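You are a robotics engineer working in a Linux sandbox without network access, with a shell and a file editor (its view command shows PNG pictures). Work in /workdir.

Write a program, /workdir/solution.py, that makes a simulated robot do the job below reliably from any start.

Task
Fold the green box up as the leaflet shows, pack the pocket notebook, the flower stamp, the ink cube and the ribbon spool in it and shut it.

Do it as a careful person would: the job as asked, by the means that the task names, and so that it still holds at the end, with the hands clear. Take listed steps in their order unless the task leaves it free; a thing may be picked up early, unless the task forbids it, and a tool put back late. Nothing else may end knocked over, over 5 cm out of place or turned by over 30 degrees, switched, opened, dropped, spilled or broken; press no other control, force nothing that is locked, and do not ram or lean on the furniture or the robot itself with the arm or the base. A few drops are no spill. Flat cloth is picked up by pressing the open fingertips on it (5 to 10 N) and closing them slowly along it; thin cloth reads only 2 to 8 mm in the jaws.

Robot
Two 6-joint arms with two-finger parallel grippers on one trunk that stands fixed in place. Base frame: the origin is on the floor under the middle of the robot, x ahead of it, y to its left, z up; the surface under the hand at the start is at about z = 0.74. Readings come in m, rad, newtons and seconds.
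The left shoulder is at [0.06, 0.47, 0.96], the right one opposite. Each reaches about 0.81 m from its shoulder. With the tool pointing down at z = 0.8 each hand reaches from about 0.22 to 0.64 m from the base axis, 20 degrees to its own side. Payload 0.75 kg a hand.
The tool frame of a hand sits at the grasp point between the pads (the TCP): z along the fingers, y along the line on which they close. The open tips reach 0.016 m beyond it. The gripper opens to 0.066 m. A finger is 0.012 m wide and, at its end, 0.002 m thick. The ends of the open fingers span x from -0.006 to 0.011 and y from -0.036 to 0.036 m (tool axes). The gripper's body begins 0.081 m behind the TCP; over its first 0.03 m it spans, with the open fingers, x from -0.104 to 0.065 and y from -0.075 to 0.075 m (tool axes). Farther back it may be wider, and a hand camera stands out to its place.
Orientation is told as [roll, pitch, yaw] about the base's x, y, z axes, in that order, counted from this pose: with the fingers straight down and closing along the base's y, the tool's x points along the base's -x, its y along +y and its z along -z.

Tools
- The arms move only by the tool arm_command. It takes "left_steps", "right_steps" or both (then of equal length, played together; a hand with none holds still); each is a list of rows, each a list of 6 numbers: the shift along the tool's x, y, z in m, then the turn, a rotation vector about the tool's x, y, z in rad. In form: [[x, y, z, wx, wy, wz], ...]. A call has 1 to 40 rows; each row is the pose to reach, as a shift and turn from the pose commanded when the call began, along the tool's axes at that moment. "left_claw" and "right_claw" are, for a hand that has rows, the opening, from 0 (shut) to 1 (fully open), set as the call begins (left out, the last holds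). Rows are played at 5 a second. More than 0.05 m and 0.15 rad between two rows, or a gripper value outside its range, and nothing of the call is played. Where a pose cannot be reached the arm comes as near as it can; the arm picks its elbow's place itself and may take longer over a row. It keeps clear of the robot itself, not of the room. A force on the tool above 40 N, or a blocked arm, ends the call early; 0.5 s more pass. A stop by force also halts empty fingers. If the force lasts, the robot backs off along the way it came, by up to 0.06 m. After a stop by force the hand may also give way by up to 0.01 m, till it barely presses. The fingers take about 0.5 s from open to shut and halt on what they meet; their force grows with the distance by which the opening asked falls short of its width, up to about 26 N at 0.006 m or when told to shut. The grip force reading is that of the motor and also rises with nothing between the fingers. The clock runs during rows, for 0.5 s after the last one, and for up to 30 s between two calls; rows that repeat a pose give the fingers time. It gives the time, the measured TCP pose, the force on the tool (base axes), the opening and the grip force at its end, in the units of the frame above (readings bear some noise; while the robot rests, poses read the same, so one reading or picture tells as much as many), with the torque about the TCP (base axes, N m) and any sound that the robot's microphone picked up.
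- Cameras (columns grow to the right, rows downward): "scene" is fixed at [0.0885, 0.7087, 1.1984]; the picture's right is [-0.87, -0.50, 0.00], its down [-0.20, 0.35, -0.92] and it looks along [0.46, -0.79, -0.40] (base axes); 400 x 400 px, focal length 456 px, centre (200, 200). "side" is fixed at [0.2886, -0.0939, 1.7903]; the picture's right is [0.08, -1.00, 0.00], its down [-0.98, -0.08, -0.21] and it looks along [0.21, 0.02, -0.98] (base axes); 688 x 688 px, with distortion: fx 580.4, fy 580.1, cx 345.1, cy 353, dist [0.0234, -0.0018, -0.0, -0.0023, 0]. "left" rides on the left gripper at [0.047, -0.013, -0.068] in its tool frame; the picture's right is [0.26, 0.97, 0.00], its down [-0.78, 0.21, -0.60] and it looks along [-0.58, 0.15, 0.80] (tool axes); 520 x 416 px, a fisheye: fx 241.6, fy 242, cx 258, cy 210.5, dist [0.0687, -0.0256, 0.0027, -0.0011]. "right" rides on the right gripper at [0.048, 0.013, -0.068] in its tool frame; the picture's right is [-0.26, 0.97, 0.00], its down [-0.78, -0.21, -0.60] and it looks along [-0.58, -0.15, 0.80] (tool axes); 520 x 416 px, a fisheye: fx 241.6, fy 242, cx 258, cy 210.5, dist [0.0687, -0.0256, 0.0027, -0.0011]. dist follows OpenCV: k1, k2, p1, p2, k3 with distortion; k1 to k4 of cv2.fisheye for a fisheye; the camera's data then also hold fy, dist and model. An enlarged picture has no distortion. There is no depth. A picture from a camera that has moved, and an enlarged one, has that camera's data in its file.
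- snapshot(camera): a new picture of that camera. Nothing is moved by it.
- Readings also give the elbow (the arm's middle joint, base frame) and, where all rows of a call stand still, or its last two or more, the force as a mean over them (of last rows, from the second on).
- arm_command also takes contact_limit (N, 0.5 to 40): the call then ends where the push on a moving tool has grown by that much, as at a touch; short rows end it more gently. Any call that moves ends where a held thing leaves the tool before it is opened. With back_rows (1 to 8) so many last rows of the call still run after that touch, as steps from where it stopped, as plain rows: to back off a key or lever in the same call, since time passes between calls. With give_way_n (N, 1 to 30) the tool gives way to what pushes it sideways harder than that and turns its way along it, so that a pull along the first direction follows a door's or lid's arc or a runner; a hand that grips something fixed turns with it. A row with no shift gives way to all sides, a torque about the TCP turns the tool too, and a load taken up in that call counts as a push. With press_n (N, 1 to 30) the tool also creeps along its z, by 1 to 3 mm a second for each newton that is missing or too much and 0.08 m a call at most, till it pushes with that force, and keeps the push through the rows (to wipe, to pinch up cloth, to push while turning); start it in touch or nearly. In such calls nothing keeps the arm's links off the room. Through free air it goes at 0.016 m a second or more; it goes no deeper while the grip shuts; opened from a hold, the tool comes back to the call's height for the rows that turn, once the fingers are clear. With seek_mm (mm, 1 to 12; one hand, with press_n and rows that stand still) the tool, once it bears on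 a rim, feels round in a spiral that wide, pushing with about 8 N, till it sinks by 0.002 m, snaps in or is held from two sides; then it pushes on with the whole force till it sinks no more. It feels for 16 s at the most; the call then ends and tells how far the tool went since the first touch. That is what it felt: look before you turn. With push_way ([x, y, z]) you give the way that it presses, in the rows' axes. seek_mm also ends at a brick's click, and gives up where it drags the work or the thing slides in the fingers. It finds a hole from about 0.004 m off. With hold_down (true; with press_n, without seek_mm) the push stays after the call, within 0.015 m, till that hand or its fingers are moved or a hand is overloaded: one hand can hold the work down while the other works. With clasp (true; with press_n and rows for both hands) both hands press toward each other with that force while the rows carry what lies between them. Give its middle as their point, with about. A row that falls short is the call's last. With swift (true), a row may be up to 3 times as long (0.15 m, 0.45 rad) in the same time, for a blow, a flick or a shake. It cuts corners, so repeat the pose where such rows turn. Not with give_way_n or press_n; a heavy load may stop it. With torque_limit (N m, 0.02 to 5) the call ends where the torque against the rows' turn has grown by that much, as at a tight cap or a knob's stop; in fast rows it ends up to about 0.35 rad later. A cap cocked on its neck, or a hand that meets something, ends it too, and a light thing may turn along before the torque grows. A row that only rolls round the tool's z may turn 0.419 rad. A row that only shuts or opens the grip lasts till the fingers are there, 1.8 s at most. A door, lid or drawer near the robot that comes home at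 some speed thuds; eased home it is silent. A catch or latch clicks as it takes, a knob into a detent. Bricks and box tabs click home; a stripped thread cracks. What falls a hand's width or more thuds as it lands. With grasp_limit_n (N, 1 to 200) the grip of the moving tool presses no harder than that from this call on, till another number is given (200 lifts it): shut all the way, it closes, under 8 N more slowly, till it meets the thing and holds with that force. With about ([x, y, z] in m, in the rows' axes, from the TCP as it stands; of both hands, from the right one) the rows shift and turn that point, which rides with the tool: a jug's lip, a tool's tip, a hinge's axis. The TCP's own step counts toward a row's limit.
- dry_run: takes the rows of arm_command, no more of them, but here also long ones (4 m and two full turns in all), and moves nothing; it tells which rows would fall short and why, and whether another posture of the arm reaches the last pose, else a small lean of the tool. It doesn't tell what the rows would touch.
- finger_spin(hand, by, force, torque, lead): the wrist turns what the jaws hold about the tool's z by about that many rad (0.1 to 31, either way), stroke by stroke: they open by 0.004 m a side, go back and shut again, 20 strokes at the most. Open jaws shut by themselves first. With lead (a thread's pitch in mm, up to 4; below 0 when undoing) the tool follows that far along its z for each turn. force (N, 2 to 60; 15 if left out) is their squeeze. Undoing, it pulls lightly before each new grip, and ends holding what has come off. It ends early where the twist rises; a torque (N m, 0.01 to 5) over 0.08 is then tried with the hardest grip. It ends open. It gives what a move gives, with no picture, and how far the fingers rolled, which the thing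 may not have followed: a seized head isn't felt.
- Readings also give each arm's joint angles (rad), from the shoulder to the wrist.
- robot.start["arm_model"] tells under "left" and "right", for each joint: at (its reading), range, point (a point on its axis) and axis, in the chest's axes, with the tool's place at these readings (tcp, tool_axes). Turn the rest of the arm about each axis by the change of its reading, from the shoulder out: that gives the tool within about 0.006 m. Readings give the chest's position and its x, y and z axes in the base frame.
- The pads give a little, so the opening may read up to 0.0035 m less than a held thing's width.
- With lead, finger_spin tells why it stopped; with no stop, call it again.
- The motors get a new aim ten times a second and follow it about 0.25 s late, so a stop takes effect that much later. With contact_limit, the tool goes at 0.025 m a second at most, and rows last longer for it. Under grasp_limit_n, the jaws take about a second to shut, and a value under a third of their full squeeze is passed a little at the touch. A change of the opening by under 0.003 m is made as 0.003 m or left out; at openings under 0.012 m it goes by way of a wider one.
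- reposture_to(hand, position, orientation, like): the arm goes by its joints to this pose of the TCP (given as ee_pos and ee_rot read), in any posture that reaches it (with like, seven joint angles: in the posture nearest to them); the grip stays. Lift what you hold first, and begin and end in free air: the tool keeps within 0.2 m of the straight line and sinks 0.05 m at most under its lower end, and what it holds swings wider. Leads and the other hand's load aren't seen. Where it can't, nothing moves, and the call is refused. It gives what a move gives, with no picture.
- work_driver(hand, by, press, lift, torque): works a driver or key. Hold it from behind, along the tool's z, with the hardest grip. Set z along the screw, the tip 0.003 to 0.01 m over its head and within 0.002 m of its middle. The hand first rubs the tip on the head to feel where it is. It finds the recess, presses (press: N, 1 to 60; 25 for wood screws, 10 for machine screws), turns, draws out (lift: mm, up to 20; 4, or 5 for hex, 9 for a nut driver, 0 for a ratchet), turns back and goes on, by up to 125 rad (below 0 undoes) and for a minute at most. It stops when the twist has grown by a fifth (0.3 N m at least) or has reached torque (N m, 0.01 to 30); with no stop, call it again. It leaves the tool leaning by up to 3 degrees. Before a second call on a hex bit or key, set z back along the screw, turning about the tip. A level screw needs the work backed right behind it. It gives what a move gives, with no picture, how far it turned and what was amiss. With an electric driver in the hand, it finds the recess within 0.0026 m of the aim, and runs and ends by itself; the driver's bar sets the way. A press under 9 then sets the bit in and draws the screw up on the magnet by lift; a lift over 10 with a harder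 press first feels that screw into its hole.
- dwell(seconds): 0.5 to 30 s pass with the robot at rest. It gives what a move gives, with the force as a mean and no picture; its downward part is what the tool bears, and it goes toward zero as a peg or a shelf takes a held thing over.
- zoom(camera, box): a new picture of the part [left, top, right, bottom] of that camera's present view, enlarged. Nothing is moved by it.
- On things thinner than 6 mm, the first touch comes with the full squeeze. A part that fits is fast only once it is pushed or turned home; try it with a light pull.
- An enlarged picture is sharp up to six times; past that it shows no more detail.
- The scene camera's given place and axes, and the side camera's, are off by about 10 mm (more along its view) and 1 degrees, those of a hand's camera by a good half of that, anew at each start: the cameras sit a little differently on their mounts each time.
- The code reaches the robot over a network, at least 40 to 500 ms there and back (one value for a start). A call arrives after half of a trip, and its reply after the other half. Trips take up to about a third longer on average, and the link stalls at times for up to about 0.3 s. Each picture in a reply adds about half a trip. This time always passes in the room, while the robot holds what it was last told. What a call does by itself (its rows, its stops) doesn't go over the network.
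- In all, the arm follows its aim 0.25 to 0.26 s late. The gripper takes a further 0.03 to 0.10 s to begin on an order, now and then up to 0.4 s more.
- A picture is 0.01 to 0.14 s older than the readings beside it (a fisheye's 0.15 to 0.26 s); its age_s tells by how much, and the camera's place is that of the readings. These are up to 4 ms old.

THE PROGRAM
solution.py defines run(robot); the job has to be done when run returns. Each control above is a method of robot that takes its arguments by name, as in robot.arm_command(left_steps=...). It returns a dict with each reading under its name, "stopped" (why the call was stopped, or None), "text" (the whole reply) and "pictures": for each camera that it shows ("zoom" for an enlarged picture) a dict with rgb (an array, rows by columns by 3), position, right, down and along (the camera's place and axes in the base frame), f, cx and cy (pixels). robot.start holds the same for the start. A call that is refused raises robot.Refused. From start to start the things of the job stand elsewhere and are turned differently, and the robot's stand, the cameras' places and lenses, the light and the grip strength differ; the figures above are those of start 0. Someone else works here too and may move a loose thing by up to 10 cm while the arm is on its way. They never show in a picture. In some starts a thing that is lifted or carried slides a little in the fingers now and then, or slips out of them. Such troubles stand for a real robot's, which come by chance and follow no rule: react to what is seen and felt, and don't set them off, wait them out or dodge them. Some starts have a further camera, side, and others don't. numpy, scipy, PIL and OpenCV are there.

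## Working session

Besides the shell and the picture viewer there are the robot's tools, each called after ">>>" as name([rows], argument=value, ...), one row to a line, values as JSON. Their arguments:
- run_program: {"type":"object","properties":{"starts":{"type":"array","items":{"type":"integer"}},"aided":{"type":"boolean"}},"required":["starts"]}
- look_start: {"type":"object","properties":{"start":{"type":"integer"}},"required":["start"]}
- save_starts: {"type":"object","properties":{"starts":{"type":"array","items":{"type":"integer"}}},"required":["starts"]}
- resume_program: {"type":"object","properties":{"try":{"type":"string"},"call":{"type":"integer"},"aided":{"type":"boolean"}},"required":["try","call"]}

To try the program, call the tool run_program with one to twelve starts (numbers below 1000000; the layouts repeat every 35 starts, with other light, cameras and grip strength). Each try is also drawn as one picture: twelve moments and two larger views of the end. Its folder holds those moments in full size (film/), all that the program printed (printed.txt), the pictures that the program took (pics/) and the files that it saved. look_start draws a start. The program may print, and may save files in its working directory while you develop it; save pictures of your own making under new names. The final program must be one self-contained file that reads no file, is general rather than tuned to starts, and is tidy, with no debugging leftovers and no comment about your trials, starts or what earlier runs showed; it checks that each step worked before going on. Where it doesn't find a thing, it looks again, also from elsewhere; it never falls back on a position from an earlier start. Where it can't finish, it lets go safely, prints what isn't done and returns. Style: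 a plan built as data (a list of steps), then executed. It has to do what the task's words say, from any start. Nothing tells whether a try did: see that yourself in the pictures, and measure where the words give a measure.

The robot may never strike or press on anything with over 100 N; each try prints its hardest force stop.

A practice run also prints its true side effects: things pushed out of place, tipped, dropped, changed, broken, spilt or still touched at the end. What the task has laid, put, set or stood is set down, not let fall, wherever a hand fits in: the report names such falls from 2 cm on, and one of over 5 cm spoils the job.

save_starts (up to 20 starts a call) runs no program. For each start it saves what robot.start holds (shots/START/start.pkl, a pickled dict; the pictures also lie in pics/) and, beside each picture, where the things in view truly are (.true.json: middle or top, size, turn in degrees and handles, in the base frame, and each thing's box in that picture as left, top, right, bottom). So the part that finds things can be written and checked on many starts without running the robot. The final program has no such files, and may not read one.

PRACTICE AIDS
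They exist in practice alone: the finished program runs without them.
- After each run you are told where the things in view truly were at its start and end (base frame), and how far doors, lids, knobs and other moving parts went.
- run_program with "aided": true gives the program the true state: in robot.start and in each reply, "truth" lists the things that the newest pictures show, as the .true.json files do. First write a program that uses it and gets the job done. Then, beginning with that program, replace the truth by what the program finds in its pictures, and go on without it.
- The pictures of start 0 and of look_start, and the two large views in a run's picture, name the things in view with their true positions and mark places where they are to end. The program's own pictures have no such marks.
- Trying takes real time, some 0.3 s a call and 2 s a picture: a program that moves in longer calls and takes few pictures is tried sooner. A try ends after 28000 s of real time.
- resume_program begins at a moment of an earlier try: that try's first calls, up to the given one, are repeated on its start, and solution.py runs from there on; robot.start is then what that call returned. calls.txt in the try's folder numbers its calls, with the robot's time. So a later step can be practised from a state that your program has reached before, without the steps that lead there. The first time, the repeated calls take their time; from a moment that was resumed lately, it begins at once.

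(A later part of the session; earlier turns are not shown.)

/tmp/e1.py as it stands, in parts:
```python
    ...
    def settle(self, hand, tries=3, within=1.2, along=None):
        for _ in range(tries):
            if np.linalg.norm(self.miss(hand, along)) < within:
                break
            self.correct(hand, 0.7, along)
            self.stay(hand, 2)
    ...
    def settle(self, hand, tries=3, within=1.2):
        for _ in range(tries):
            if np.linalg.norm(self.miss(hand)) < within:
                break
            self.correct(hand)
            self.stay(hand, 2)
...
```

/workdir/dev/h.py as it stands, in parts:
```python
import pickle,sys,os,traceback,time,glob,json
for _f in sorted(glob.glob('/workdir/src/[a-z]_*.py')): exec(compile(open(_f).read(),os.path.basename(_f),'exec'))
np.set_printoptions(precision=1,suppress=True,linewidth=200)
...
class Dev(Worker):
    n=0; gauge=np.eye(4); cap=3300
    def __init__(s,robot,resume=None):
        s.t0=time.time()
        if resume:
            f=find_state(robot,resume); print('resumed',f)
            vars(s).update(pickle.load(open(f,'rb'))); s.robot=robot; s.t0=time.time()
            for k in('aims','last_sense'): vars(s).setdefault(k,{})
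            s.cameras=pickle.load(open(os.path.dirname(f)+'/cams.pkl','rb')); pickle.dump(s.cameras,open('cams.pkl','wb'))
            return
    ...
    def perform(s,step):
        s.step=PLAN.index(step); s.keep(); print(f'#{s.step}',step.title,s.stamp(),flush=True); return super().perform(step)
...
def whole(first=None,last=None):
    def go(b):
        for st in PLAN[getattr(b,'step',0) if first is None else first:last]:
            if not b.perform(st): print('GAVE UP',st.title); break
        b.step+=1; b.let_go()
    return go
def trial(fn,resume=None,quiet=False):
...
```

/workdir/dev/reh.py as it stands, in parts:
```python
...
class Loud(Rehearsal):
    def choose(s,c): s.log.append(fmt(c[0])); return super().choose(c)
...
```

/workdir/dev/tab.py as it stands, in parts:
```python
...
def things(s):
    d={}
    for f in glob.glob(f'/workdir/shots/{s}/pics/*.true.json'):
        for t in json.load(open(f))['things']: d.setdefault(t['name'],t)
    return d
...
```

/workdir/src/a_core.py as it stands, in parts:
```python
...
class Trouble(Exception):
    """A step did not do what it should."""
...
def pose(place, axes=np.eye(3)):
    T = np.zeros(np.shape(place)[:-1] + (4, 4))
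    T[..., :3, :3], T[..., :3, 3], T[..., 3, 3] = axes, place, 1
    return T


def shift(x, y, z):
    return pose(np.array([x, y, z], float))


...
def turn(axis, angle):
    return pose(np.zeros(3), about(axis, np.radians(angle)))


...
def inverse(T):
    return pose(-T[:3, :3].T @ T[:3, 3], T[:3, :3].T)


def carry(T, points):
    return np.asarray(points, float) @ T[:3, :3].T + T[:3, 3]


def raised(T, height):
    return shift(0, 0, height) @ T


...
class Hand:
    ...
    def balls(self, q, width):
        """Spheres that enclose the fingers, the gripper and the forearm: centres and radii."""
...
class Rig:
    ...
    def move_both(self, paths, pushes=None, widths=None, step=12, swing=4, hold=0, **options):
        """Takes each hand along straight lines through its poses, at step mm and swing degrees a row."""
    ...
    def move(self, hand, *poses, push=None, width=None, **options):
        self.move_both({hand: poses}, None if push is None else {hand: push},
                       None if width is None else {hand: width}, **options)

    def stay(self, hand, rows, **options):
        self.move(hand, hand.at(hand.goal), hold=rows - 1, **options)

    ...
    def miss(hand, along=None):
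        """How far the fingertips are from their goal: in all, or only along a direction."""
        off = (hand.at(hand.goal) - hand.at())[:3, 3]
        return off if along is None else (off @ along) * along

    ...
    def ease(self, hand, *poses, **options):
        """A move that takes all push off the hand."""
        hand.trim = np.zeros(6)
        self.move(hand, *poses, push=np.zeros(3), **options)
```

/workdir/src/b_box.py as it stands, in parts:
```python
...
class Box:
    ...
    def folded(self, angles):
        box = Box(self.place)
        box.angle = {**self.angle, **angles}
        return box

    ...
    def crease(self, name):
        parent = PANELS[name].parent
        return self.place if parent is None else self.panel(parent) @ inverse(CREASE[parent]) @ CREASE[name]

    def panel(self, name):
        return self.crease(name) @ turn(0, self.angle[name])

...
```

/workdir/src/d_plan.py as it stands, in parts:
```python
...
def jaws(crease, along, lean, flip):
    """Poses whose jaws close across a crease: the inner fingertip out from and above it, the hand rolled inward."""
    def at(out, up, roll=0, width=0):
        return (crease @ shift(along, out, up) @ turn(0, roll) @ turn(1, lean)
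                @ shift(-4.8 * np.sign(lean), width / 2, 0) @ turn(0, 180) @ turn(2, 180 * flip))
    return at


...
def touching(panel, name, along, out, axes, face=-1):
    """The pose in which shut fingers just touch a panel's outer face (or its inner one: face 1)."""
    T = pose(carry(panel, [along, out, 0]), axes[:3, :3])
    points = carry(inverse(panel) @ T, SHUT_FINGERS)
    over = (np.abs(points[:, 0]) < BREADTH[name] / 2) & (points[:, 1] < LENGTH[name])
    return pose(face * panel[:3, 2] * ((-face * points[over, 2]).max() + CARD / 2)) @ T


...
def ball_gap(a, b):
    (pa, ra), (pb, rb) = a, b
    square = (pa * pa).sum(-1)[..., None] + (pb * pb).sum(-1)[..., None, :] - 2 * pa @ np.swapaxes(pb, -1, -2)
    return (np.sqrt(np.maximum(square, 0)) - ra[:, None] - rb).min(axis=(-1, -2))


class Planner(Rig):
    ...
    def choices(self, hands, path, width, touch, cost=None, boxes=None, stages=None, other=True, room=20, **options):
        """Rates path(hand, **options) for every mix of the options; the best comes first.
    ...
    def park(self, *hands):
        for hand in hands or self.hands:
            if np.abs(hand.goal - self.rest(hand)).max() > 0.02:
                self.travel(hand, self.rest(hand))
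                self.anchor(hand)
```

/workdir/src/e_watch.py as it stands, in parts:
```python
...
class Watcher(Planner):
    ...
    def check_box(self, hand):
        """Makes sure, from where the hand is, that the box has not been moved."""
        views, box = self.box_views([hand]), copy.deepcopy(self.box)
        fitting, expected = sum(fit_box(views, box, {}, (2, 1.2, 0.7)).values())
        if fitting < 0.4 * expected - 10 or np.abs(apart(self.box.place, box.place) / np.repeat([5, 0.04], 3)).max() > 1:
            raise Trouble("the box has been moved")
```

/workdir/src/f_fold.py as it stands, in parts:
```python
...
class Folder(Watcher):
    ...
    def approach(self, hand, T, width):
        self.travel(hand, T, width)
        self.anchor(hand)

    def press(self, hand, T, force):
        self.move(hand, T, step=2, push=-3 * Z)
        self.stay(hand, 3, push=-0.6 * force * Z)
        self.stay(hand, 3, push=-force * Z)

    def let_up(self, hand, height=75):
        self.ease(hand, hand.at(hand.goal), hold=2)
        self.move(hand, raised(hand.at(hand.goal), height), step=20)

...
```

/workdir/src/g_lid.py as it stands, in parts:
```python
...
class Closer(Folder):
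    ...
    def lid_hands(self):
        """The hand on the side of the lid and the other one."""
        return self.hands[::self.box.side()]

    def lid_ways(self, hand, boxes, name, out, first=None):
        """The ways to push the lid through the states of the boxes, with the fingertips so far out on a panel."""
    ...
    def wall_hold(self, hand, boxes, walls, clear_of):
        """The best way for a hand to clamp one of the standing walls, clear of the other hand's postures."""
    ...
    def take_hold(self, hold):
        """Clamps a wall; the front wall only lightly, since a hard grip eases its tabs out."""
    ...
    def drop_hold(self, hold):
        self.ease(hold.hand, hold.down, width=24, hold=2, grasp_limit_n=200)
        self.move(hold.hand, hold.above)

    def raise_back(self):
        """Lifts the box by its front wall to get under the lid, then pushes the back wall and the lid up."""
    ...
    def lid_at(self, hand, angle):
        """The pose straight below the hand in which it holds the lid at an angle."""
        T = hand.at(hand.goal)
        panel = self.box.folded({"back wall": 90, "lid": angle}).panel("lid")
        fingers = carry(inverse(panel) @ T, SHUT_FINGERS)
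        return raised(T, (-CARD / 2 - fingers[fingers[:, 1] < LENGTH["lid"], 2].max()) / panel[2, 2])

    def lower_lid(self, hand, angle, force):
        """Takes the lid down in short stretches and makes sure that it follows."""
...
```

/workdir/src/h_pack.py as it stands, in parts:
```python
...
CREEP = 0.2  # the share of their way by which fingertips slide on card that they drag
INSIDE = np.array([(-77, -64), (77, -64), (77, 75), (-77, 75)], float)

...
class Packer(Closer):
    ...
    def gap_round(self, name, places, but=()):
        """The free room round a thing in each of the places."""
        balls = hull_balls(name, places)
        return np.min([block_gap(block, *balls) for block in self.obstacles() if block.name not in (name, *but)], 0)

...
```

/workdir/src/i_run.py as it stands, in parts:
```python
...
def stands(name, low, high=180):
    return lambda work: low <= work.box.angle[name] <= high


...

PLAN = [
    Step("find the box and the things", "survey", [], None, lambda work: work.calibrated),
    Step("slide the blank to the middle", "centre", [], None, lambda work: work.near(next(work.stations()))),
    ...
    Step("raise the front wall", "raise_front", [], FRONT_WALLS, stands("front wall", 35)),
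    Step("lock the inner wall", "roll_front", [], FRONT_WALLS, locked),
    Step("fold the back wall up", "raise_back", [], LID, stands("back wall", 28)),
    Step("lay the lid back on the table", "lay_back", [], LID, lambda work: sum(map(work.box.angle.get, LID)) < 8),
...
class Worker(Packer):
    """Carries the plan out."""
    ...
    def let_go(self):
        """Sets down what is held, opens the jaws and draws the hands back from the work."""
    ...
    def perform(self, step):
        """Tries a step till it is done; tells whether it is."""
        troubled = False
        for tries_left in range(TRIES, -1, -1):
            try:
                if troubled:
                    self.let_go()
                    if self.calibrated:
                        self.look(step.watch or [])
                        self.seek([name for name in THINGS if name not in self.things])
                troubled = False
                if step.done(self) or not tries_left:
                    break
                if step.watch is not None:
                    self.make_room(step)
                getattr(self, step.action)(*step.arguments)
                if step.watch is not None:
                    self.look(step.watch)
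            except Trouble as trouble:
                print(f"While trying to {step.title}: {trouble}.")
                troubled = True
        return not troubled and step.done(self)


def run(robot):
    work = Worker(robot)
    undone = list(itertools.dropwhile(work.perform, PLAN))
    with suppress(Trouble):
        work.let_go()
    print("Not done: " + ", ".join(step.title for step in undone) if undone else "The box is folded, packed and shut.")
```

```bash
cd /workdir; cat > dev/ed.py <<'EOF'
def sub(f,a,b,n=1):
    f='/workdir/src/'+f+('' if f.endswith('.py') else '.py')
    s=open(f).read(); assert s.count(a)>=1,(f,a); open(f,'w').write(s.replace(a,b) if n==0 else s.replace(a,b,n))
EOF
python /tmp/e1.py; cat > /tmp/e2.py <<'EOF'
import sys; sys.path.insert(0,'/workdir/dev'); from ed import sub
sub('g_lid','''    def wall_hold(self, hand, boxes, walls, clear_of):
        """The best way for a hand to clamp one of the standing walls, clear of the other hand's postures."""
        def path(hand, wall, along, lean, flip):
            T = jaws(self.box.crease(wall), along, lean, flip)(-3 * (wall in FRONT), 28)
            return [T @ shift(0, 0, -55), T]

        found = []
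        for name in walls:
            with suppress(Trouble):
                found += self.choices([hand], path, 24, FRONT if name in FRONT else [name],
                                      lambda wall, along, lean, flip: 0.005 * abs(lean) + 0.001 * abs(along), boxes,
                                      other=False, room=15, wall=[name], along=range(-60, 61, 10),
                                      lean=(-50, -40, -30, -15, 0, 15, 30, 40, 50), flip=(0, 1))
        others = self.other(hand).balls(clear_of, 0)
        gaps = [ball_gap(hand.balls(hold.postures[:, None], 24), others).min() for hold in found]
        found = [hold._replace(score=min(hold.score, gap / 20)) for hold, gap in zip(found, gaps) if gap > 3]
        if not found:
            raise Trouble("no hand can hold the box")
        hold = self.choose(sorted(found, key=lambda hold: -hold.score))
        return Hold(hand, hold.options["wall"], *hand.at(hold.postures))
''','''    def clear_of(self, ways, width, work):
        """Chooses the best of the ways that keeps clear of the other hand's way of working."""
        others = work.hand.balls(work.postures, 0)
        gaps = [ball_gap(way.hand.balls(way.postures[:, None], width), others).min() for way in ways]
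        ways = [way._replace(score=min(way.score, gap / 20)) for way, gap in zip(ways, gaps) if gap > 3]
        if not ways:
            raise Trouble("no hand can hold the box")
        return self.choose(sorted(ways, key=lambda way: -way.score))

    def front_hold(self, hand, box, work):
        """The best way for a hand to clamp the front wall."""
        def path(hand, along, lean, flip):
            T = jaws(self.box.crease("front wall"), along, lean, flip)(-3, 28)
            return [T @ shift(0, 0, -55), T]

        ways = self.choices([hand], path, 24, FRONT, lambda along, lean, flip: 0.005 * abs(lean) + 0.008 * abs(along), [box],
                            other=False, room=15, along=range(-40, 41, 10), lean=(-30, -15, 0, 15, 30), flip=(0, 1))
        return Hold(hand, "front wall", *hand.at(self.clear_of(ways, 24, work).postures))

    def from_front(self, lean, swing, spin):
        """The axes of a hand that points at the box from before its front wall."""
        return self.box.place @ turn(2, swing) @ turn(0, lean) @ DOWN @ turn(2, spin)

    def pin_front(self, hand, boxes, work):
        """Holds the box down with a finger's flank on the top of its front wall."""
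        top = self.box.folded({"front wall": 90, "wall top": 90}).panel("wall top")

        def path(hand, **options):
            T = touching(top, "wall top", 0, 24, self.from_front(**options))
            return [raised(T, 25) @ shift(0, 0, -45), raised(T, 9), T]

        ways = self.choices([hand], path, 0, FRONT, lambda lean, swing, spin: 0.005 * abs(swing) + 0.01 * (55 - lean), boxes,
                            other=False, room=15, lean=(45, 55), swing=(-40, -20, 0, 20, 40), spin=range(0, 360, 45))
        away, above, down = hand.at(self.clear_of(ways, 0, work).postures)
        self.park(work.hand)
        self.approach(hand, away, 0)
        self.check_box(hand)
        self.move(hand, above)
        self.settle(hand, 2, 2)
        self.press(hand, down, 10)
        return above, away
''')
sub('g_lid','''    def raise_back(self):
        """Lifts the box by its front wall to get under the lid, then pushes the back wall and the lid up."""
        hand, holder = self.lid_hands()
        folds = [(12, 3), (20, 6), (30, 10), (45, 15), (60, 15), (75, 15), (90, 15)]''','''    def raise_back(self, angle):
        """Lifts the box by its front wall to get under the lid, then pushes the back wall up to the angle."""
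        hand, holder = self.lid_hands()
        folds = [(12, 3), (20, 6), (30, 10), *[(wall, 14) for wall in np.linspace(45, angle, 4)]]''')
sub('g_lid','''self.wall_hold(holder, boxes[-1:], ["front wall"], way.postures)''','''self.front_hold(holder, boxes[-1], way)''')
sub('g_lid','''{"back wall": 43, "lid": 2}''','''{"back wall": angle / 2 - 2, "lid": 2}''')
sub('g_lid','''        hold = self.wall_hold(holder, boxes[:1], ["front wall"], way.postures)
        above, *down = hand.at(way.postures)
        self.take_hold(hold)
        self.stay(holder, 2, push=-6 * Z)
''','''        above, *down = hand.at(way.postures)
        way_out = self.pin_front(holder, boxes[:1], way)
''')
sub('g_lid','''        self.let_up(hand)
        self.drop_hold(hold)
''','''        self.let_up(hand)
        self.ease(holder, *way_out, step=8)
''')
sub('g_lid','''        """Pushes the flap in past the front wall while the lid comes down on it."""
        lid = self.box.angle["lid"]
        boxes = [self.box.folded({"lid": lid + more, "lid flap": 90}) for more in (0, 8)]

        def flap_end(box):
            return carry(inverse(box.place) @ box.panel("lid flap"), [0, LENGTH["lid flap"], -CARD / 2])

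        height = flap_end(boxes[0])[2] + 13

        def path(hand, lean, swing, spin):
            axes = self.box.place @ turn(2, swing) @ turn(0, lean) @ DOWN @ turn(2, spin)
            return [pose(carry(self.box.place, [0, y, height + up]), axes[:3, :3])
                    for y, up in ((-125, 22), (-98, 0), (-71, 0), (-69, -12))]
''','''        """Pushes the flap in past the front wall while the lid comes down on it; farther in if it lands on the wall."""
        lid = self.box.angle["lid"]
        flap = inverse(self.box.place) @ self.box.folded({"lid flap": 90}).panel("lid flap")
        height = max(carry(flap, [0, LENGTH["lid flap"], 0])[2] + 13, 72)

        def path(hand, **options):
            return [pose(carry(self.box.place, [0, y, height + up]), self.from_front(**options)[:3, :3])
                    for y, up in ((-125, 22), (-98, 0), (-66, 0), (-64, -11))]
''')
sub('g_lid','''        self.move(holder, pushed, step=3, push=4 * inward)
        self.settle(holder)
        self.move_both({hand: [self.lid_at(hand, lid + 8)], holder: [low]}, {hand: -2 * Z}, step=2, hold=2)
        self.ease(holder, before, away)
''','''        for farther in (0, 5, 10):
            self.move_both({hand: [self.lid_at(hand, lid)], holder: [pose(farther * inward) @ pushed]},
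                           {hand: np.zeros(3), holder: 5 * inward}, step=3)
            self.settle(holder)
            self.move_both({hand: [self.lid_at(hand, 80)], holder: [pose(farther * inward) @ low]}, {hand: -2 * Z},
                           step=2, hold=2)
            if self.miss(hand)[2] > -3.5:
                break
        else:
            raise Trouble("the flap does not go in")
        self.ease(holder, before, away)
''')
sub('g_lid','''        end = max(48, lid + 12)
        folds = [(wall - 12, lid), (wall, lid), ((wall + 90) / 2, lid + 5), (90, lid + 10), (90, (lid + 10 + end) / 2), (90, end)]
        boxes = [self.box.folded({"back wall": wall, "lid": lid}) for wall, lid in folds]
        way = self.choose(self.lid_ways(hand, boxes, "lid", 115))
        hold = self.wall_hold(holder, boxes[-1:], WALLS, way.postures)
        sweep = hand.at(way.postures)
        self.take_hold(hold)
        self.stay(holder, 2, push=-6 * Z)
''','''        end = max(48, lid + 3)
        folds = zip((wall - 12, wall, (wall + 90) / 2, 90, 90, 90), lid + (end - lid) * np.array([0, 0, 0.1, 0.2, 0.6, 1]))
        boxes = [self.box.folded(dict(zip(LID, fold))) for fold in folds]
        way = self.choose(self.lid_ways(hand, boxes, "lid", 115))
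        sweep = hand.at(way.postures)
        way_out = self.pin_front(holder, boxes[-1:], way)
''')
sub('g_lid','''        self.drop_hold(hold)
        self.park(holder)
        self.lower_lid(hand, 70, 1.5)''','''        self.ease(holder, *way_out, step=8)
        self.park(holder)
        self.lower_lid(hand, 70, 1.5)''')
sub('e_watch','''            if doubt < 4.5:
                self.things[name] = place
''','''            if doubt < 4.5:
                self.things[name] = place if THINGS[name].corners <= 4 else pose(place[:3, 3], self.box.place[:3, :3])
''')
sub('h_pack','''        goals = [self.box.place @ shift(-2 * slot[0, 3] * mirrored, 0, 0) @ slot for mirrored in range(1 + (slot[0, 3] != 0))]
        goals = [goal for goal in goals if self.gap_round(name, goal, ["base"]) > 0]
        if not goals:
            raise Trouble(f"the {name}'s place in the box is taken")
        self.put(name, goals, 7)''','''        goals = [self.box.place @ shift(x - slot[0, 3], 0, 0) @ slot for x in np.unique(slot[0, 3] * np.array([1, -1, 1.1, -1.1]))]
        gaps = np.array([self.gap_round(name, goal, ["base"]) for goal in goals])
        if gaps.max() < 0:
            raise Trouble(f"the {name}'s place in the box is taken")
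        self.put(name, list(itertools.compress(goals, gaps >= min(gaps.max(), 6))), 7)''')
sub('i_run','''    return 83 <= angle["front wall"] <= 97 and angle["wall top"] + angle["inner wall"] > 165''',
'''    return 83 <= angle["front wall"] <= 97 and (work.clicks >= 2 or angle["wall top"] + angle["inner wall"] > 165)''')
sub('i_run','''"raise_back", [], LID, stands("back wall", 28)),
    Step("lay''','''"raise_back", [90], ["front wall", *LID], stands("back wall", 28)),
    Step("lay''')
sub('i_run','''"raise_back", [], LID, stands("back wall", 28)),''','''"raise_back", [82], ["front wall", *LID], stands("back wall", 26)),''')
EOF
python /tmp/e2.py; grep -n "WALLS\b" src/*.py | grep -v FRONT_WALLS; cat dev/reh.py
```

```text
src/g_lid.py:6:WALLS = ["front wall", "left side", "right side"]
src/h_pack.py:214:            return self.choices(self.hands, path, 18, FRONT + WALLS,
src/h_pack.py:217:                                wall=[name for name in WALLS if 84 < self.box.angle[name] < 102],
import sys; sys.path.insert(0,'/workdir/dev')
from h import *
import h as H
def state(run,call):
    S=pickle.load(open(glob.glob(f'/workdir/runs/{run:03d}_start*/state_{call}.pkl')[0] if isinstance(run,int) else f'/workdir/runs/{run}/state_{call}.pkl','rb')); w=Worker.__new__(Worker); vars(w).update(S); w.robot=w.cameras=None
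    w.truth=w.fresh={}
    for k in('aims','last_sense'): vars(w).setdefault(k,{})
    return w
def base_state():
    w=state(78,78)
    for hand in w.hands: hand.offsets*=0; hand.base=np.eye(4)
    return w
class Loud(Rehearsal):
    def choose(s,c): s.log.append(fmt(c[0])); return super().choose(c)
    def rate(s,a,args):
        s.log=[]
        try: getattr(s,a)(*args)
        except Trouble as t: s.worst=-1.; s.log.append(str(t))
        return s
if __name__=='__main__':
    w=state(sys.argv[1] if '_' in sys.argv[1] else int(sys.argv[1]),int(sys.argv[2]))
    for st in PLAN[int(sys.argv[3]):int(sys.argv[4]) if len(sys.argv)>4 else None]:
        t=time.time(); r=Loud(w).rate(st.action,st.arguments); print(f'{PLAN.index(st)} {st.title}: {r.worst:.2f} {time.time()-t:.1f}s',r.log)
        w.box,w.things=r.box,r.things
```

```bash
cd /workdir; cat > /tmp/e3.py <<'EOF'
import sys; sys.path.insert(0,'/workdir/dev'); from ed import sub
sub('i_run','''    Step("lock the inner wall", "roll_front", [], FRONT_WALLS, locked),
''','''    LOCK,
''')
sub('i_run','''PLAN = [
''','''LOCK = Step("lock the inner wall", "roll_front", [], FRONT_WALLS, locked)
PLAN = [
''')
sub('i_run','''        return not troubled and step.done(self)


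def run(robot):
    work = Worker(robot)
    undone = list(itertools.dropwhile(work.perform, PLAN))
    with suppress(Trouble):
        work.let_go()
''','''        return not troubled and step.done(self)

    def carry_out(self, steps):
        """Goes through the steps, and back to the lock if that springs open; returns those left undone."""
        relapses = 0
        while steps and relapses < 3 and self.perform(steps[0]):
            steps = steps[1:]
            if LOCK not in steps and not LOCK.done(self):
                print("The front wall has sprung open.")
                steps, relapses = PLAN[PLAN.index(LOCK):], relapses + 1
        with suppress(Trouble):
            self.let_go()
        return steps


def run(robot):
    undone = Worker(robot).carry_out(PLAN)
''')
sub('g_lid','''WALLS = ["front wall", "left side", "right side"]
''','')
sub('h_pack','''INSIDE =''','''WALLS = ["front wall", "left side", "right side"]
INSIDE =''')
s=open('/workdir/dev/h.py').read()
s=s.replace('''        for st in PLAN[getattr(b,'step',0) if first is None else first:last]:
''','''        if last is None:
            left=b.carry_out(PLAN[getattr(b,'step',0) if first is None else first:]); print('GAVE UP '+left[0].title if left else 'ALL DONE'); return
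        for st in PLAN[getattr(b,'step',0) if first is None else first:last]:
''')
open('/workdir/dev/h.py','w').write(s)
EOF
python /tmp/e3.py; for r in 106_start32 106_start2 106_start17; do echo $r; for k in 3 5 12 14 16 20 21 26; do n=$(grep "^#$k " runs/$r/log.txt | grep -o "\[[0-9]*" | tr -d '['); python dev/reh.py $r $n $k $((k+1)) 2>&1 | tail -1 | cut -c1-230; done; done
```

```text
106_start32
3 fold the left side: 0.92 2.3s ['l 0.92 al=40,le=0,tw=0', 'r 0.92 sp=(40, -55),le=20,sp=135,be=30']
5 fold the right side: 0.92 1.4s ['r 0.92 al=40,le=0,tw=180', 'l 0.92 sp=(-40, 55),le=20,sp=270,be=0']
12 lock the inner wall: 0.10 0.2s ['r 0.88 le=-15,fl=0', 'l 0.87 sp=(36, 62),le=20,sp=90,be=30', 'l 0.10 al=25,le=60,sw=10,fl=1']
14 lay the lid back on the table: 1.00 0.3s ['l 1.00 al=0,le=0,sp=0', 'r 1.00 le=55,sw=0,sp=0']
16 fold the left lid wing: 0.05 0.8s ['l 0.86 al=40,le=10,tw=0', 'r 0.05 sp=(-20, 15),le=40,sp=0,be=0']
20 fold the lid flap: 0.92 1.3s ['l 1.00 al=0,le=0,tw=180', 'r 0.92 sp=(-45, 15),le=20,sp=45,be=0']
21 raise the lid again: 1.00 0.7s ['l 1.00 al=0,le=40,sw=0,sp=0', 'r 1.00 al=0,le=0,fl=0']
26 shut the lid: 1.00 0.6s ['l 1.00 al=0,le=40,sw=0,sp=0', 'r 1.00 le=55,sw=0,sp=0', 'r 1.00 le=50,sw=0,sp=0']
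106_start2
3 fold the left side: 0.92 2.0s ['l 0.92 al=-40,le=0,tw=0', 'r 0.92 sp=(40, 55),le=20,sp=135,be=0']
5 fold the right side: 0.65 2.6s ['l 0.65 al=40,le=0,tw=330', 'r 0.88 sp=(-40, 55),le=30,sp=180,be=30']
12 lock the inner wall: 0.75 0.3s ['l 0.88 le=15,fl=1', 'r 0.92 sp=(-36, 62),le=20,sp=270,be=-30', 'r 0.75 al=-35,le=65,sw=-10,fl=0']
14 lay the lid back on the table: 0.90 0.3s ['r 0.90 al=0,le=10,sp=0', 'l 1.00 le=55,sw=0,sp=0']
16 fold the left lid wing: 0.92 0.8s ['r 0.96 al=20,le=0,tw=180', 'l 0.92 sp=(45, 15),le=20,sp=135,be=0']
20 fold the lid flap: 0.92 0.9s ['r 1.00 al=0,le=0,tw=180', 'l 0.92 sp=(20, 15),le=20,sp=135,be=0']
21 raise the lid again: 1.00 0.6s ['r 1.00 al=0,le=40,sw=0,sp=90', 'l 1.00 al=0,le=0,fl=0']
26 shut the lid: 1.00 0.7s ['r 1.00 al=0,le=40,sw=0,sp=90', 'l 1.00 le=55,sw=0,sp=0', 'l 1.00 le=50,sw=0,sp=0']
106_start17
3 fold the left side: 0.92 1.2s ['l 0.92 al=-40,le=0,tw=0', 'r 0.92 sp=(40, 55),le=20,sp=270,be=0']
5 fold the right side: 0.74 1.3s ['l 0.74 al=40,le=0,tw=330', 'r 0.88 sp=(-40, 55),le=30,sp=180,be=30']
12 lock the inner wall: 0.87 0.2s ['l 0.88 le=15,fl=1', 'r 0.87 sp=(-36, 45),le=30,sp=270,be=0', 'r 0.87 al=-35,le=65,sw=-10,fl=0']
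14 lay the lid back on the table: 0.90 0.3s ['r 0.90 al=0,le=10,sp=0', 'l 1.00 le=55,sw=0,sp=0']
16 fold the left lid wing: 0.92 1.4s ['r 0.96 al=20,le=0,tw=180', 'l 0.92 sp=(45, 15),le=20,sp=135,be=0']
20 fold the lid flap: 0.92 1.1s ['r 1.00 al=0,le=0,tw=180', 'l 0.92 sp=(20, 15),le=20,sp=45,be=-30']
21 raise the lid again: 1.00 0.6s ['r 1.00 al=0,le=40,sw=0,sp=90', 'l 1.00 al=0,le=0,fl=0']
26 shut the lid: 1.00 0.6s ['r 1.00 al=0,le=40,sw=0,sp=90', 'l 1.00 le=55,sw=0,sp=0', 'l 1.00 le=50,sw=0,sp=0']
```

```bash
cd /workdir; cat > solution.py <<'EOF'
import sys; sys.path.insert(0,'/workdir/dev'); from h import *
run=trial(whole(3,8),(106,202))
EOF
```

```text
(no output)
```

>>> resume_program(try="106_start34", call=202, aided=true)

```text
start 34: the program ran to its end; ended at 779 s after 218 calls; force stops 0; side effects: none; picture: runs/110_start34/film.png
truly, at the start (base frame, m): green box middle [0.331, 0.099, 0.741], turned -138.0 degrees; pocket notebook middle [0.286, 0.367, 0.748], turned 100.0 degrees; green box inside top [0.332, 0.098, 0.743], turned -138.0 degrees; flower stamp middle [0.418, 0.325, 0.75], turned -40.0 degrees; ink cube middle [0.292, -0.333, 0.75], turned 120.0 degrees; ribbon spool middle [0.56, -0.212, 0.749], turned -139.0 degrees; green box right back ear middle [0.319, -0.052, 0.741], turned to 0.0 degrees (shut 90.0, open 0.0); green box right lid wing middle [0.396, -0.123, 0.741], turned to 0.0 degrees (shut 90.0, open 0.0); green box back wall middle [0.402, 0.021, 0.741], turned to -0.0 degrees (shut 90.0, open 0.0); green box lid middle [0.468, -0.054, 0.741], turned to 0.0 degrees (shut 90.0, open 0.0); green box right side middle [0.249, 0.025, 0.741], turned to 0.0 degrees (shut 90.0, open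 0.0); green box left front ear middle [0.341, 0.252, 0.741], turned to -0.0 degrees (shut 90.0, open 0.0); green box left side middle [0.413, 0.173, 0.741], turned to 0.0 degrees (shut 90.0, open 0.0); leaflet middle [0.645, 0.175, 0.873], turned -76.0 degrees; green box lid flap middle [0.532, -0.125, 0.741], turned to 0.0 degrees (shut 90.0, open 0.0); green box left back ear middle [0.483, 0.095, 0.741], turned to 0.0 degrees (shut 90.0, open 0.0)
truly, at the end (base frame, m): green box middle [0.416, 0.042, 0.741], turned -169.0 degrees; pocket notebook middle [0.286, 0.367, 0.748], turned 100.0 degrees; green box inside top [0.417, 0.04, 0.743], turned -169.0 degrees; flower stamp middle [0.418, 0.325, 0.75], turned -40.0 degrees; ink cube middle [0.292, -0.333, 0.75], turned 120.0 degrees; ribbon spool middle [0.374, -0.502, 0.749], turned -101.0 degrees
truly, parts that move: green box right back ear turns from 90 (shut) to 0 (open) degrees: 0 at the start, -72.2 to 0.2 on the way, -40.5 at the end; green box right lid wing turns from 90 (shut) to 0 (open) degrees: 0 at the start, 0 to 0.4 on the way, 0.3 at the end; green box back wall turns from 90 (shut) to 0 (open) degrees: -0 at the start, -0.5 to 0.2 on the way, 0 at the end; green box lid turns from 90 (shut) to 0 (open) degrees: 0 at the start, -0.1 to 0.1 on the way, -0 at the end; green box right side turns from 90 (shut) to 0 (open) degrees: 0 at the start, 0 to 158.8 on the way, 89.4 at the end; green box left front ear turns from 90 (shut) to 0 (open) degrees: -0 at the start, -76.5 to 148.9 on the way, 83.3 at the end; green box left side turns from 90 (shut) to 0 (open) degrees: 0 at the start, 0 to 160.1 on the way, 90.8 at the end; green box lid flap turns from 90 (shut) to 0 (open) degrees: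 0 at the start, -0.1 to 0.1 on the way, 0 at the end
resumed /workdir/runs/106_start34/state_202.pkl
#3 fold the left side [202 p56 373s real 0 cpu 1]
  way 202 l 0.92 al=-40,le=0,tw=0
  way 204 r 0.88 sp=(0, 55),le=30,sp=90,be=30
  look 241 (369,51,-177.9) err(0.5,0.5,-0.0) ls=96/96 lfe=-43/-43 lbe=-44/-43
#4 lift the right side [241 p63 444s real 53 cpu 8]
  slide (410,50,-168.0)
  way 241 l 0.97 wa=left side,al=-30,le=0,fl=0
  look 262 (411,50,-168.2) err(0.2,0.2,0.2) 
  way 262 l 0.91 al=40,le=0,fl=0
  TEXT 279 stopped in row 3 (left hand): the held thing left the tool
  look 285 (415,49,-168.4) err(-2.4,0.9,-0.0) rs=22/22
  look 305 (418,44,-168.5) err(-0.2,0.3,-0.1) rs=65/64
#5 fold the right side [305 p80 559s real 140 cpu 21]
  way 305 r 0.92 al=-40,le=0,tw=0
  way 307 l 0.92 sp=(-40, -55),le=20,sp=225,be=-30
  look 341 (421,45,-168.2) err(-0.4,0.9,-0.2) rs=94/95 rfe=-41/-40 rbe=-41/-41
#6 turn in the left front ear [341 p87 630s real 195 cpu 33]
  way 341 l 0.90 le=5,fl=1
  way 343 r 0.96 sp=(40, 55),le=10,sp=45,be=0
  look 375 (420,44,-168.1) err(-0.0,0.4,-0.1) ls=92/91 lfe=84/83
#7 turn in the right front ear [375 p94 693s real 245 cpu 38]
  way 375 l 1.00 le=0,fl=1
  way 377 r 0.84 sp=(40, 55),le=40,sp=90,be=30
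  look 412 (419,43,-168.2) err(-0.5,0.6,-0.1) rs=89/89 rfe=82/82
end [420 p101 779s real 295 cpu 43]
```

```bash
cd /workdir; grep "sweep" runs/110_start34/trace.txt | grep -v "hold_down\|with_holder" | sed -E 's/ w[0-9]+ g[0-9]+//g; s/sweep:[0-9]+//; s/<lay_over:[0-9]+//' | cut -c1-130 | head -48
```

```text
218 404s  | l* [-125 -40 27] m[1 0 -1] F[-1 2 3] | r [-2 54 2] m[-2 -1 -1] F[0 1 14]
219 406s  | l* [-90 -40 34] m[6 0 -5] F[-14 12 -5] | r [-2 54 2] m[-2 -1 -1] F[1 2 14]
220 407s  | l* [-79 -44 34] m[-1 -4 -2] F[-13 10 -2] | r [-2 54 2] m[-2 -1 -1] F[1 1 14]
221 409s  | l* [-66 -44 28] m[-2 -4 -2] F[-12 10 -1] | r [-2 54 2] m[-2 -1 -1] F[0 1 14]
222 410s  | l* [-64 -44 26] m[-10 -4 8] F[-11 8 7] | r [-2 54 2] m[-2 -1 -1] F[0 1 13]
223 411s  | l* [-62 -44 24] m[-9 -4 7] F[-11 6 10] | r [-2 54 2] m[-2 -1 -1] F[1 0 13]
224 412s  | l* [-61 -44 23] m[-8 -4 6] F[-10 5 12] | r [-2 54 2] m[-2 -1 -1] F[0 1 14]
225 413s  | l* [-60 -44 21] m[-6 -4 4] F[-4 -2 14] | r [-2 54 2] m[-2 -1 -1] F[1 1 14]
226 414s  | l* [-58 -45 18] m[-4 -5 0] F[-4 -1 13] | r [-2 54 2] m[-2 -1 -1] F[1 0 14]
227 415s  | l* [-56 -44 14] m[-2 -4 -3] F[-9 3 9] | r [-1 53 2] m[-1 -2 0] F[2 1 15]
228 426s  | l [-54 -45 14] m[-1 -5 -4] F[-7 2 12] | r [-1 53 2] m[-1 -2 -1] F[-1 -2 13]
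229 428s  | l* [-72 -41 34] m[0 -1 0] F[7 -9 2] | r [-1 53 2] m[-1 -2 -1] F[-1 -1 14]
230 430s let_up:35< | l* [-72 -41 35] m[-1 -1 1] F[7 -8 2] | r [-1 53 2] m[-1 -2 -1] F[-1 0 14]
231 431s let_up:36< | l* [-71 -42 93] m[1 -2 -1] F[-2 2 -5] | r [-1 53 2] m[-1 -2 0] F[0 -1 13]
232 432s let_up:35< | l [-71 -41 94] m[1 -1 0] F[-2 3 -5] | r* [-1 53 3] m[-1 -2 0] F[3 2 3]
233 433s let_up:36< | l [-71 -41 95] m[1 -1 0] F[-1 3 -4] | r* [1 55 76] m[1 0 -2] F[0 0 -6]
320 594s  | l [-40 -54 2] m[0 1 -1] F[0 1 15] | r* [127 40 27] m[0 0 0] F[-2 -2 4]
321 596s  | l [-40 -54 2] m[0 1 -1] F[-1 0 14] | r* [93 42 39] m[-5 2 0] F[11 10 1]
322 597s  | l [-40 -54 2] m[0 1 -1] F[-1 1 14] | r* [81 39 36] m[3 -1 0] F[14 11 2]
323 598s  | l [-40 -55 2] m[0 0 -1] F[-1 2 14] | r* [67 40 29] m[3 0 -1] F[14 12 5]
324 600s  | l [-42 -56 2] m[-2 -1 -1] F[-1 0 15] | r* [60 38 24] m[6 -2 6] F[16 13 16]
325 601s  | l [-42 -56 2] m[-2 -1 -1] F[0 0 15] | r* [58 38 21] m[5 -2 4] F[15 9 16]
326 602s  | l [-42 -56 2] m[-2 -1 -1] F[0 0 15] | r* [56 38 18] m[3 -2 1] F[1 -1 11]
327 603s  | l [-42 -56 2] m[-2 -1 -1] F[-1 0 14] | r* [56 38 17] m[2 -2 0] F[0 -3 10]
328 613s  | l [-42 -56 2] m[-2 -1 -1] F[-1 1 14] | r [55 39 16] m[2 -1 -1] F[3 -3 9]
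329 616s  | l [-42 -56 2] m[-2 -1 -1] F[0 0 15] | r* [73 40 33] m[1 0 -1] F[-12 -14 -4]
330 617s let_up:35< | l [-42 -56 2] m[-2 -1 -1] F[-1 1 14] | r* [73 40 33] m[1 0 -1] F[-12 -12 -4]
331 618s let_up:36< | l [-42 -56 2] m[-2 -1 -1] F[-1 0 15] | r* [72 40 92] m[1 0 -2] F[0 1 -5]
332 620s let_up:35< | l* [-43 -56 3] m[-3 -1 -1] F[2 -5 4] | r [72 40 93] m[0 0 -1] F[0 0 -6]
333 621s let_up:36< | l* [-38 -56 78] m[2 -1 0] F[0 1 -5] | r [72 39 94] m[0 -1 0] F[-1 0 -6]
355 658s <turn_ear:250 | l* [-111 -104 19] m[2 0 -2] F[1 0 3] | r [40 57 3] m[0 2 0] F[0 1 17]
356 659s settle:362< | l* [-113 -103 22] m[0 0 1] F[8 -8 2] | r [40 57 3] m[0 2 0] F[0 0 16]
357 661s <turn_ear:250 | l* [-69 -131 20] m[1 -1 0] F[-7 9 -4] | r [40 57 3] m[0 2 0] F[0 1 16]
358 663s <turn_ear:250 | l* [-54 -119 21] m[0 -1 0] F[-8 9 -4] | r [40 57 3] m[0 2 0] F[0 1 17]
359 665s <turn_ear:250 | l* [-39 -93 22] m[-2 -1 1] F[5 -8 2] | r [40 57 3] m[0 2 0] F[0 0 18]
360 667s <turn_ear:250 | l* [-41 -60 21] m[-4 0 2] F[3 -6 3] | r [40 57 3] m[0 2 0] F[0 0 17]
361 668s <turn_ear:250 | l* [-60 -36 19] m[-3 -2 1] F[5 -8 3] | r [40 57 3] m[0 2 0] F[0 0 17]
362 679s <turn_ear:250 | l [-61 -35 19] m[-4 0 1] F[3 -5 3] | r [40 57 3] m[0 2 0] F[-1 0 17]
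363 682s <turn_ear:250 | l* [-34 -85 19] m[1 -2 -1] F[-4 6 -5] | r [40 57 3] m[0 2 0] F[-3 -2 17]
364 683s let_up:35< | l* [-34 -85 19] m[1 -2 -1] F[-4 6 -6] | r [40 57 3] m[0 2 0] F[-3 -2 16]
365 684s let_up:36< | l* [-35 -84 79] m[-1 -1 -1] F[-1 0 -5] | r [40 57 3] m[0 2 0] F[-1 -1 17]
366 686s let_up:35< | l [-35 -84 80] m[-1 -1 0] F[-1 2 -4] | r* [40 57 3] m[0 2 1] F[5 6 6]
367 687s let_up:36< | l [-36 -83 80] m[-1 0 0] F[-2 2 -5] | r* [40 57 77] m[0 2 -1] F[0 0 -6]
390 721s <turn_ear:250 | l* [112 -107 25] m[1 -3 0] F[-1 1 2] | r [39 56 3] m[-1 1 -1] F[1 0 13]
391 722s settle:362< | l* [112 -104 24] m[1 1 0] F[4 -7 2] | r [39 56 3] m[-1 1 -1] F[1 0 13]
392 724s <turn_ear:250 | l* [72 -127 22] m[-1 2 0] F[4 -6 2] | r [39 56 3] m[-1 1 -1] F[1 0 14]
393 726s <turn_ear:250 | l* [53 -117 19] m[1 1 0] F[5 -7 2] | r [39 56 3] m[-1 1 -1] F[1 -1 14]
394 728s <turn_ear:250 | l* [34 -90 18] m[-1 1 1] F[4 -8 1] | r [39 56 3] m[-1 1 -1] F[0 0 13]
```

```bash
cd /workdir; cat > solution.py <<'EOF'
import sys; sys.path.insert(0,'/workdir/dev'); from h import *
run=trial(whole(0),None,True)
EOF
sed -i 's/cap=3300/cap=3600/' dev/h.py
```

```text
(no output)
```

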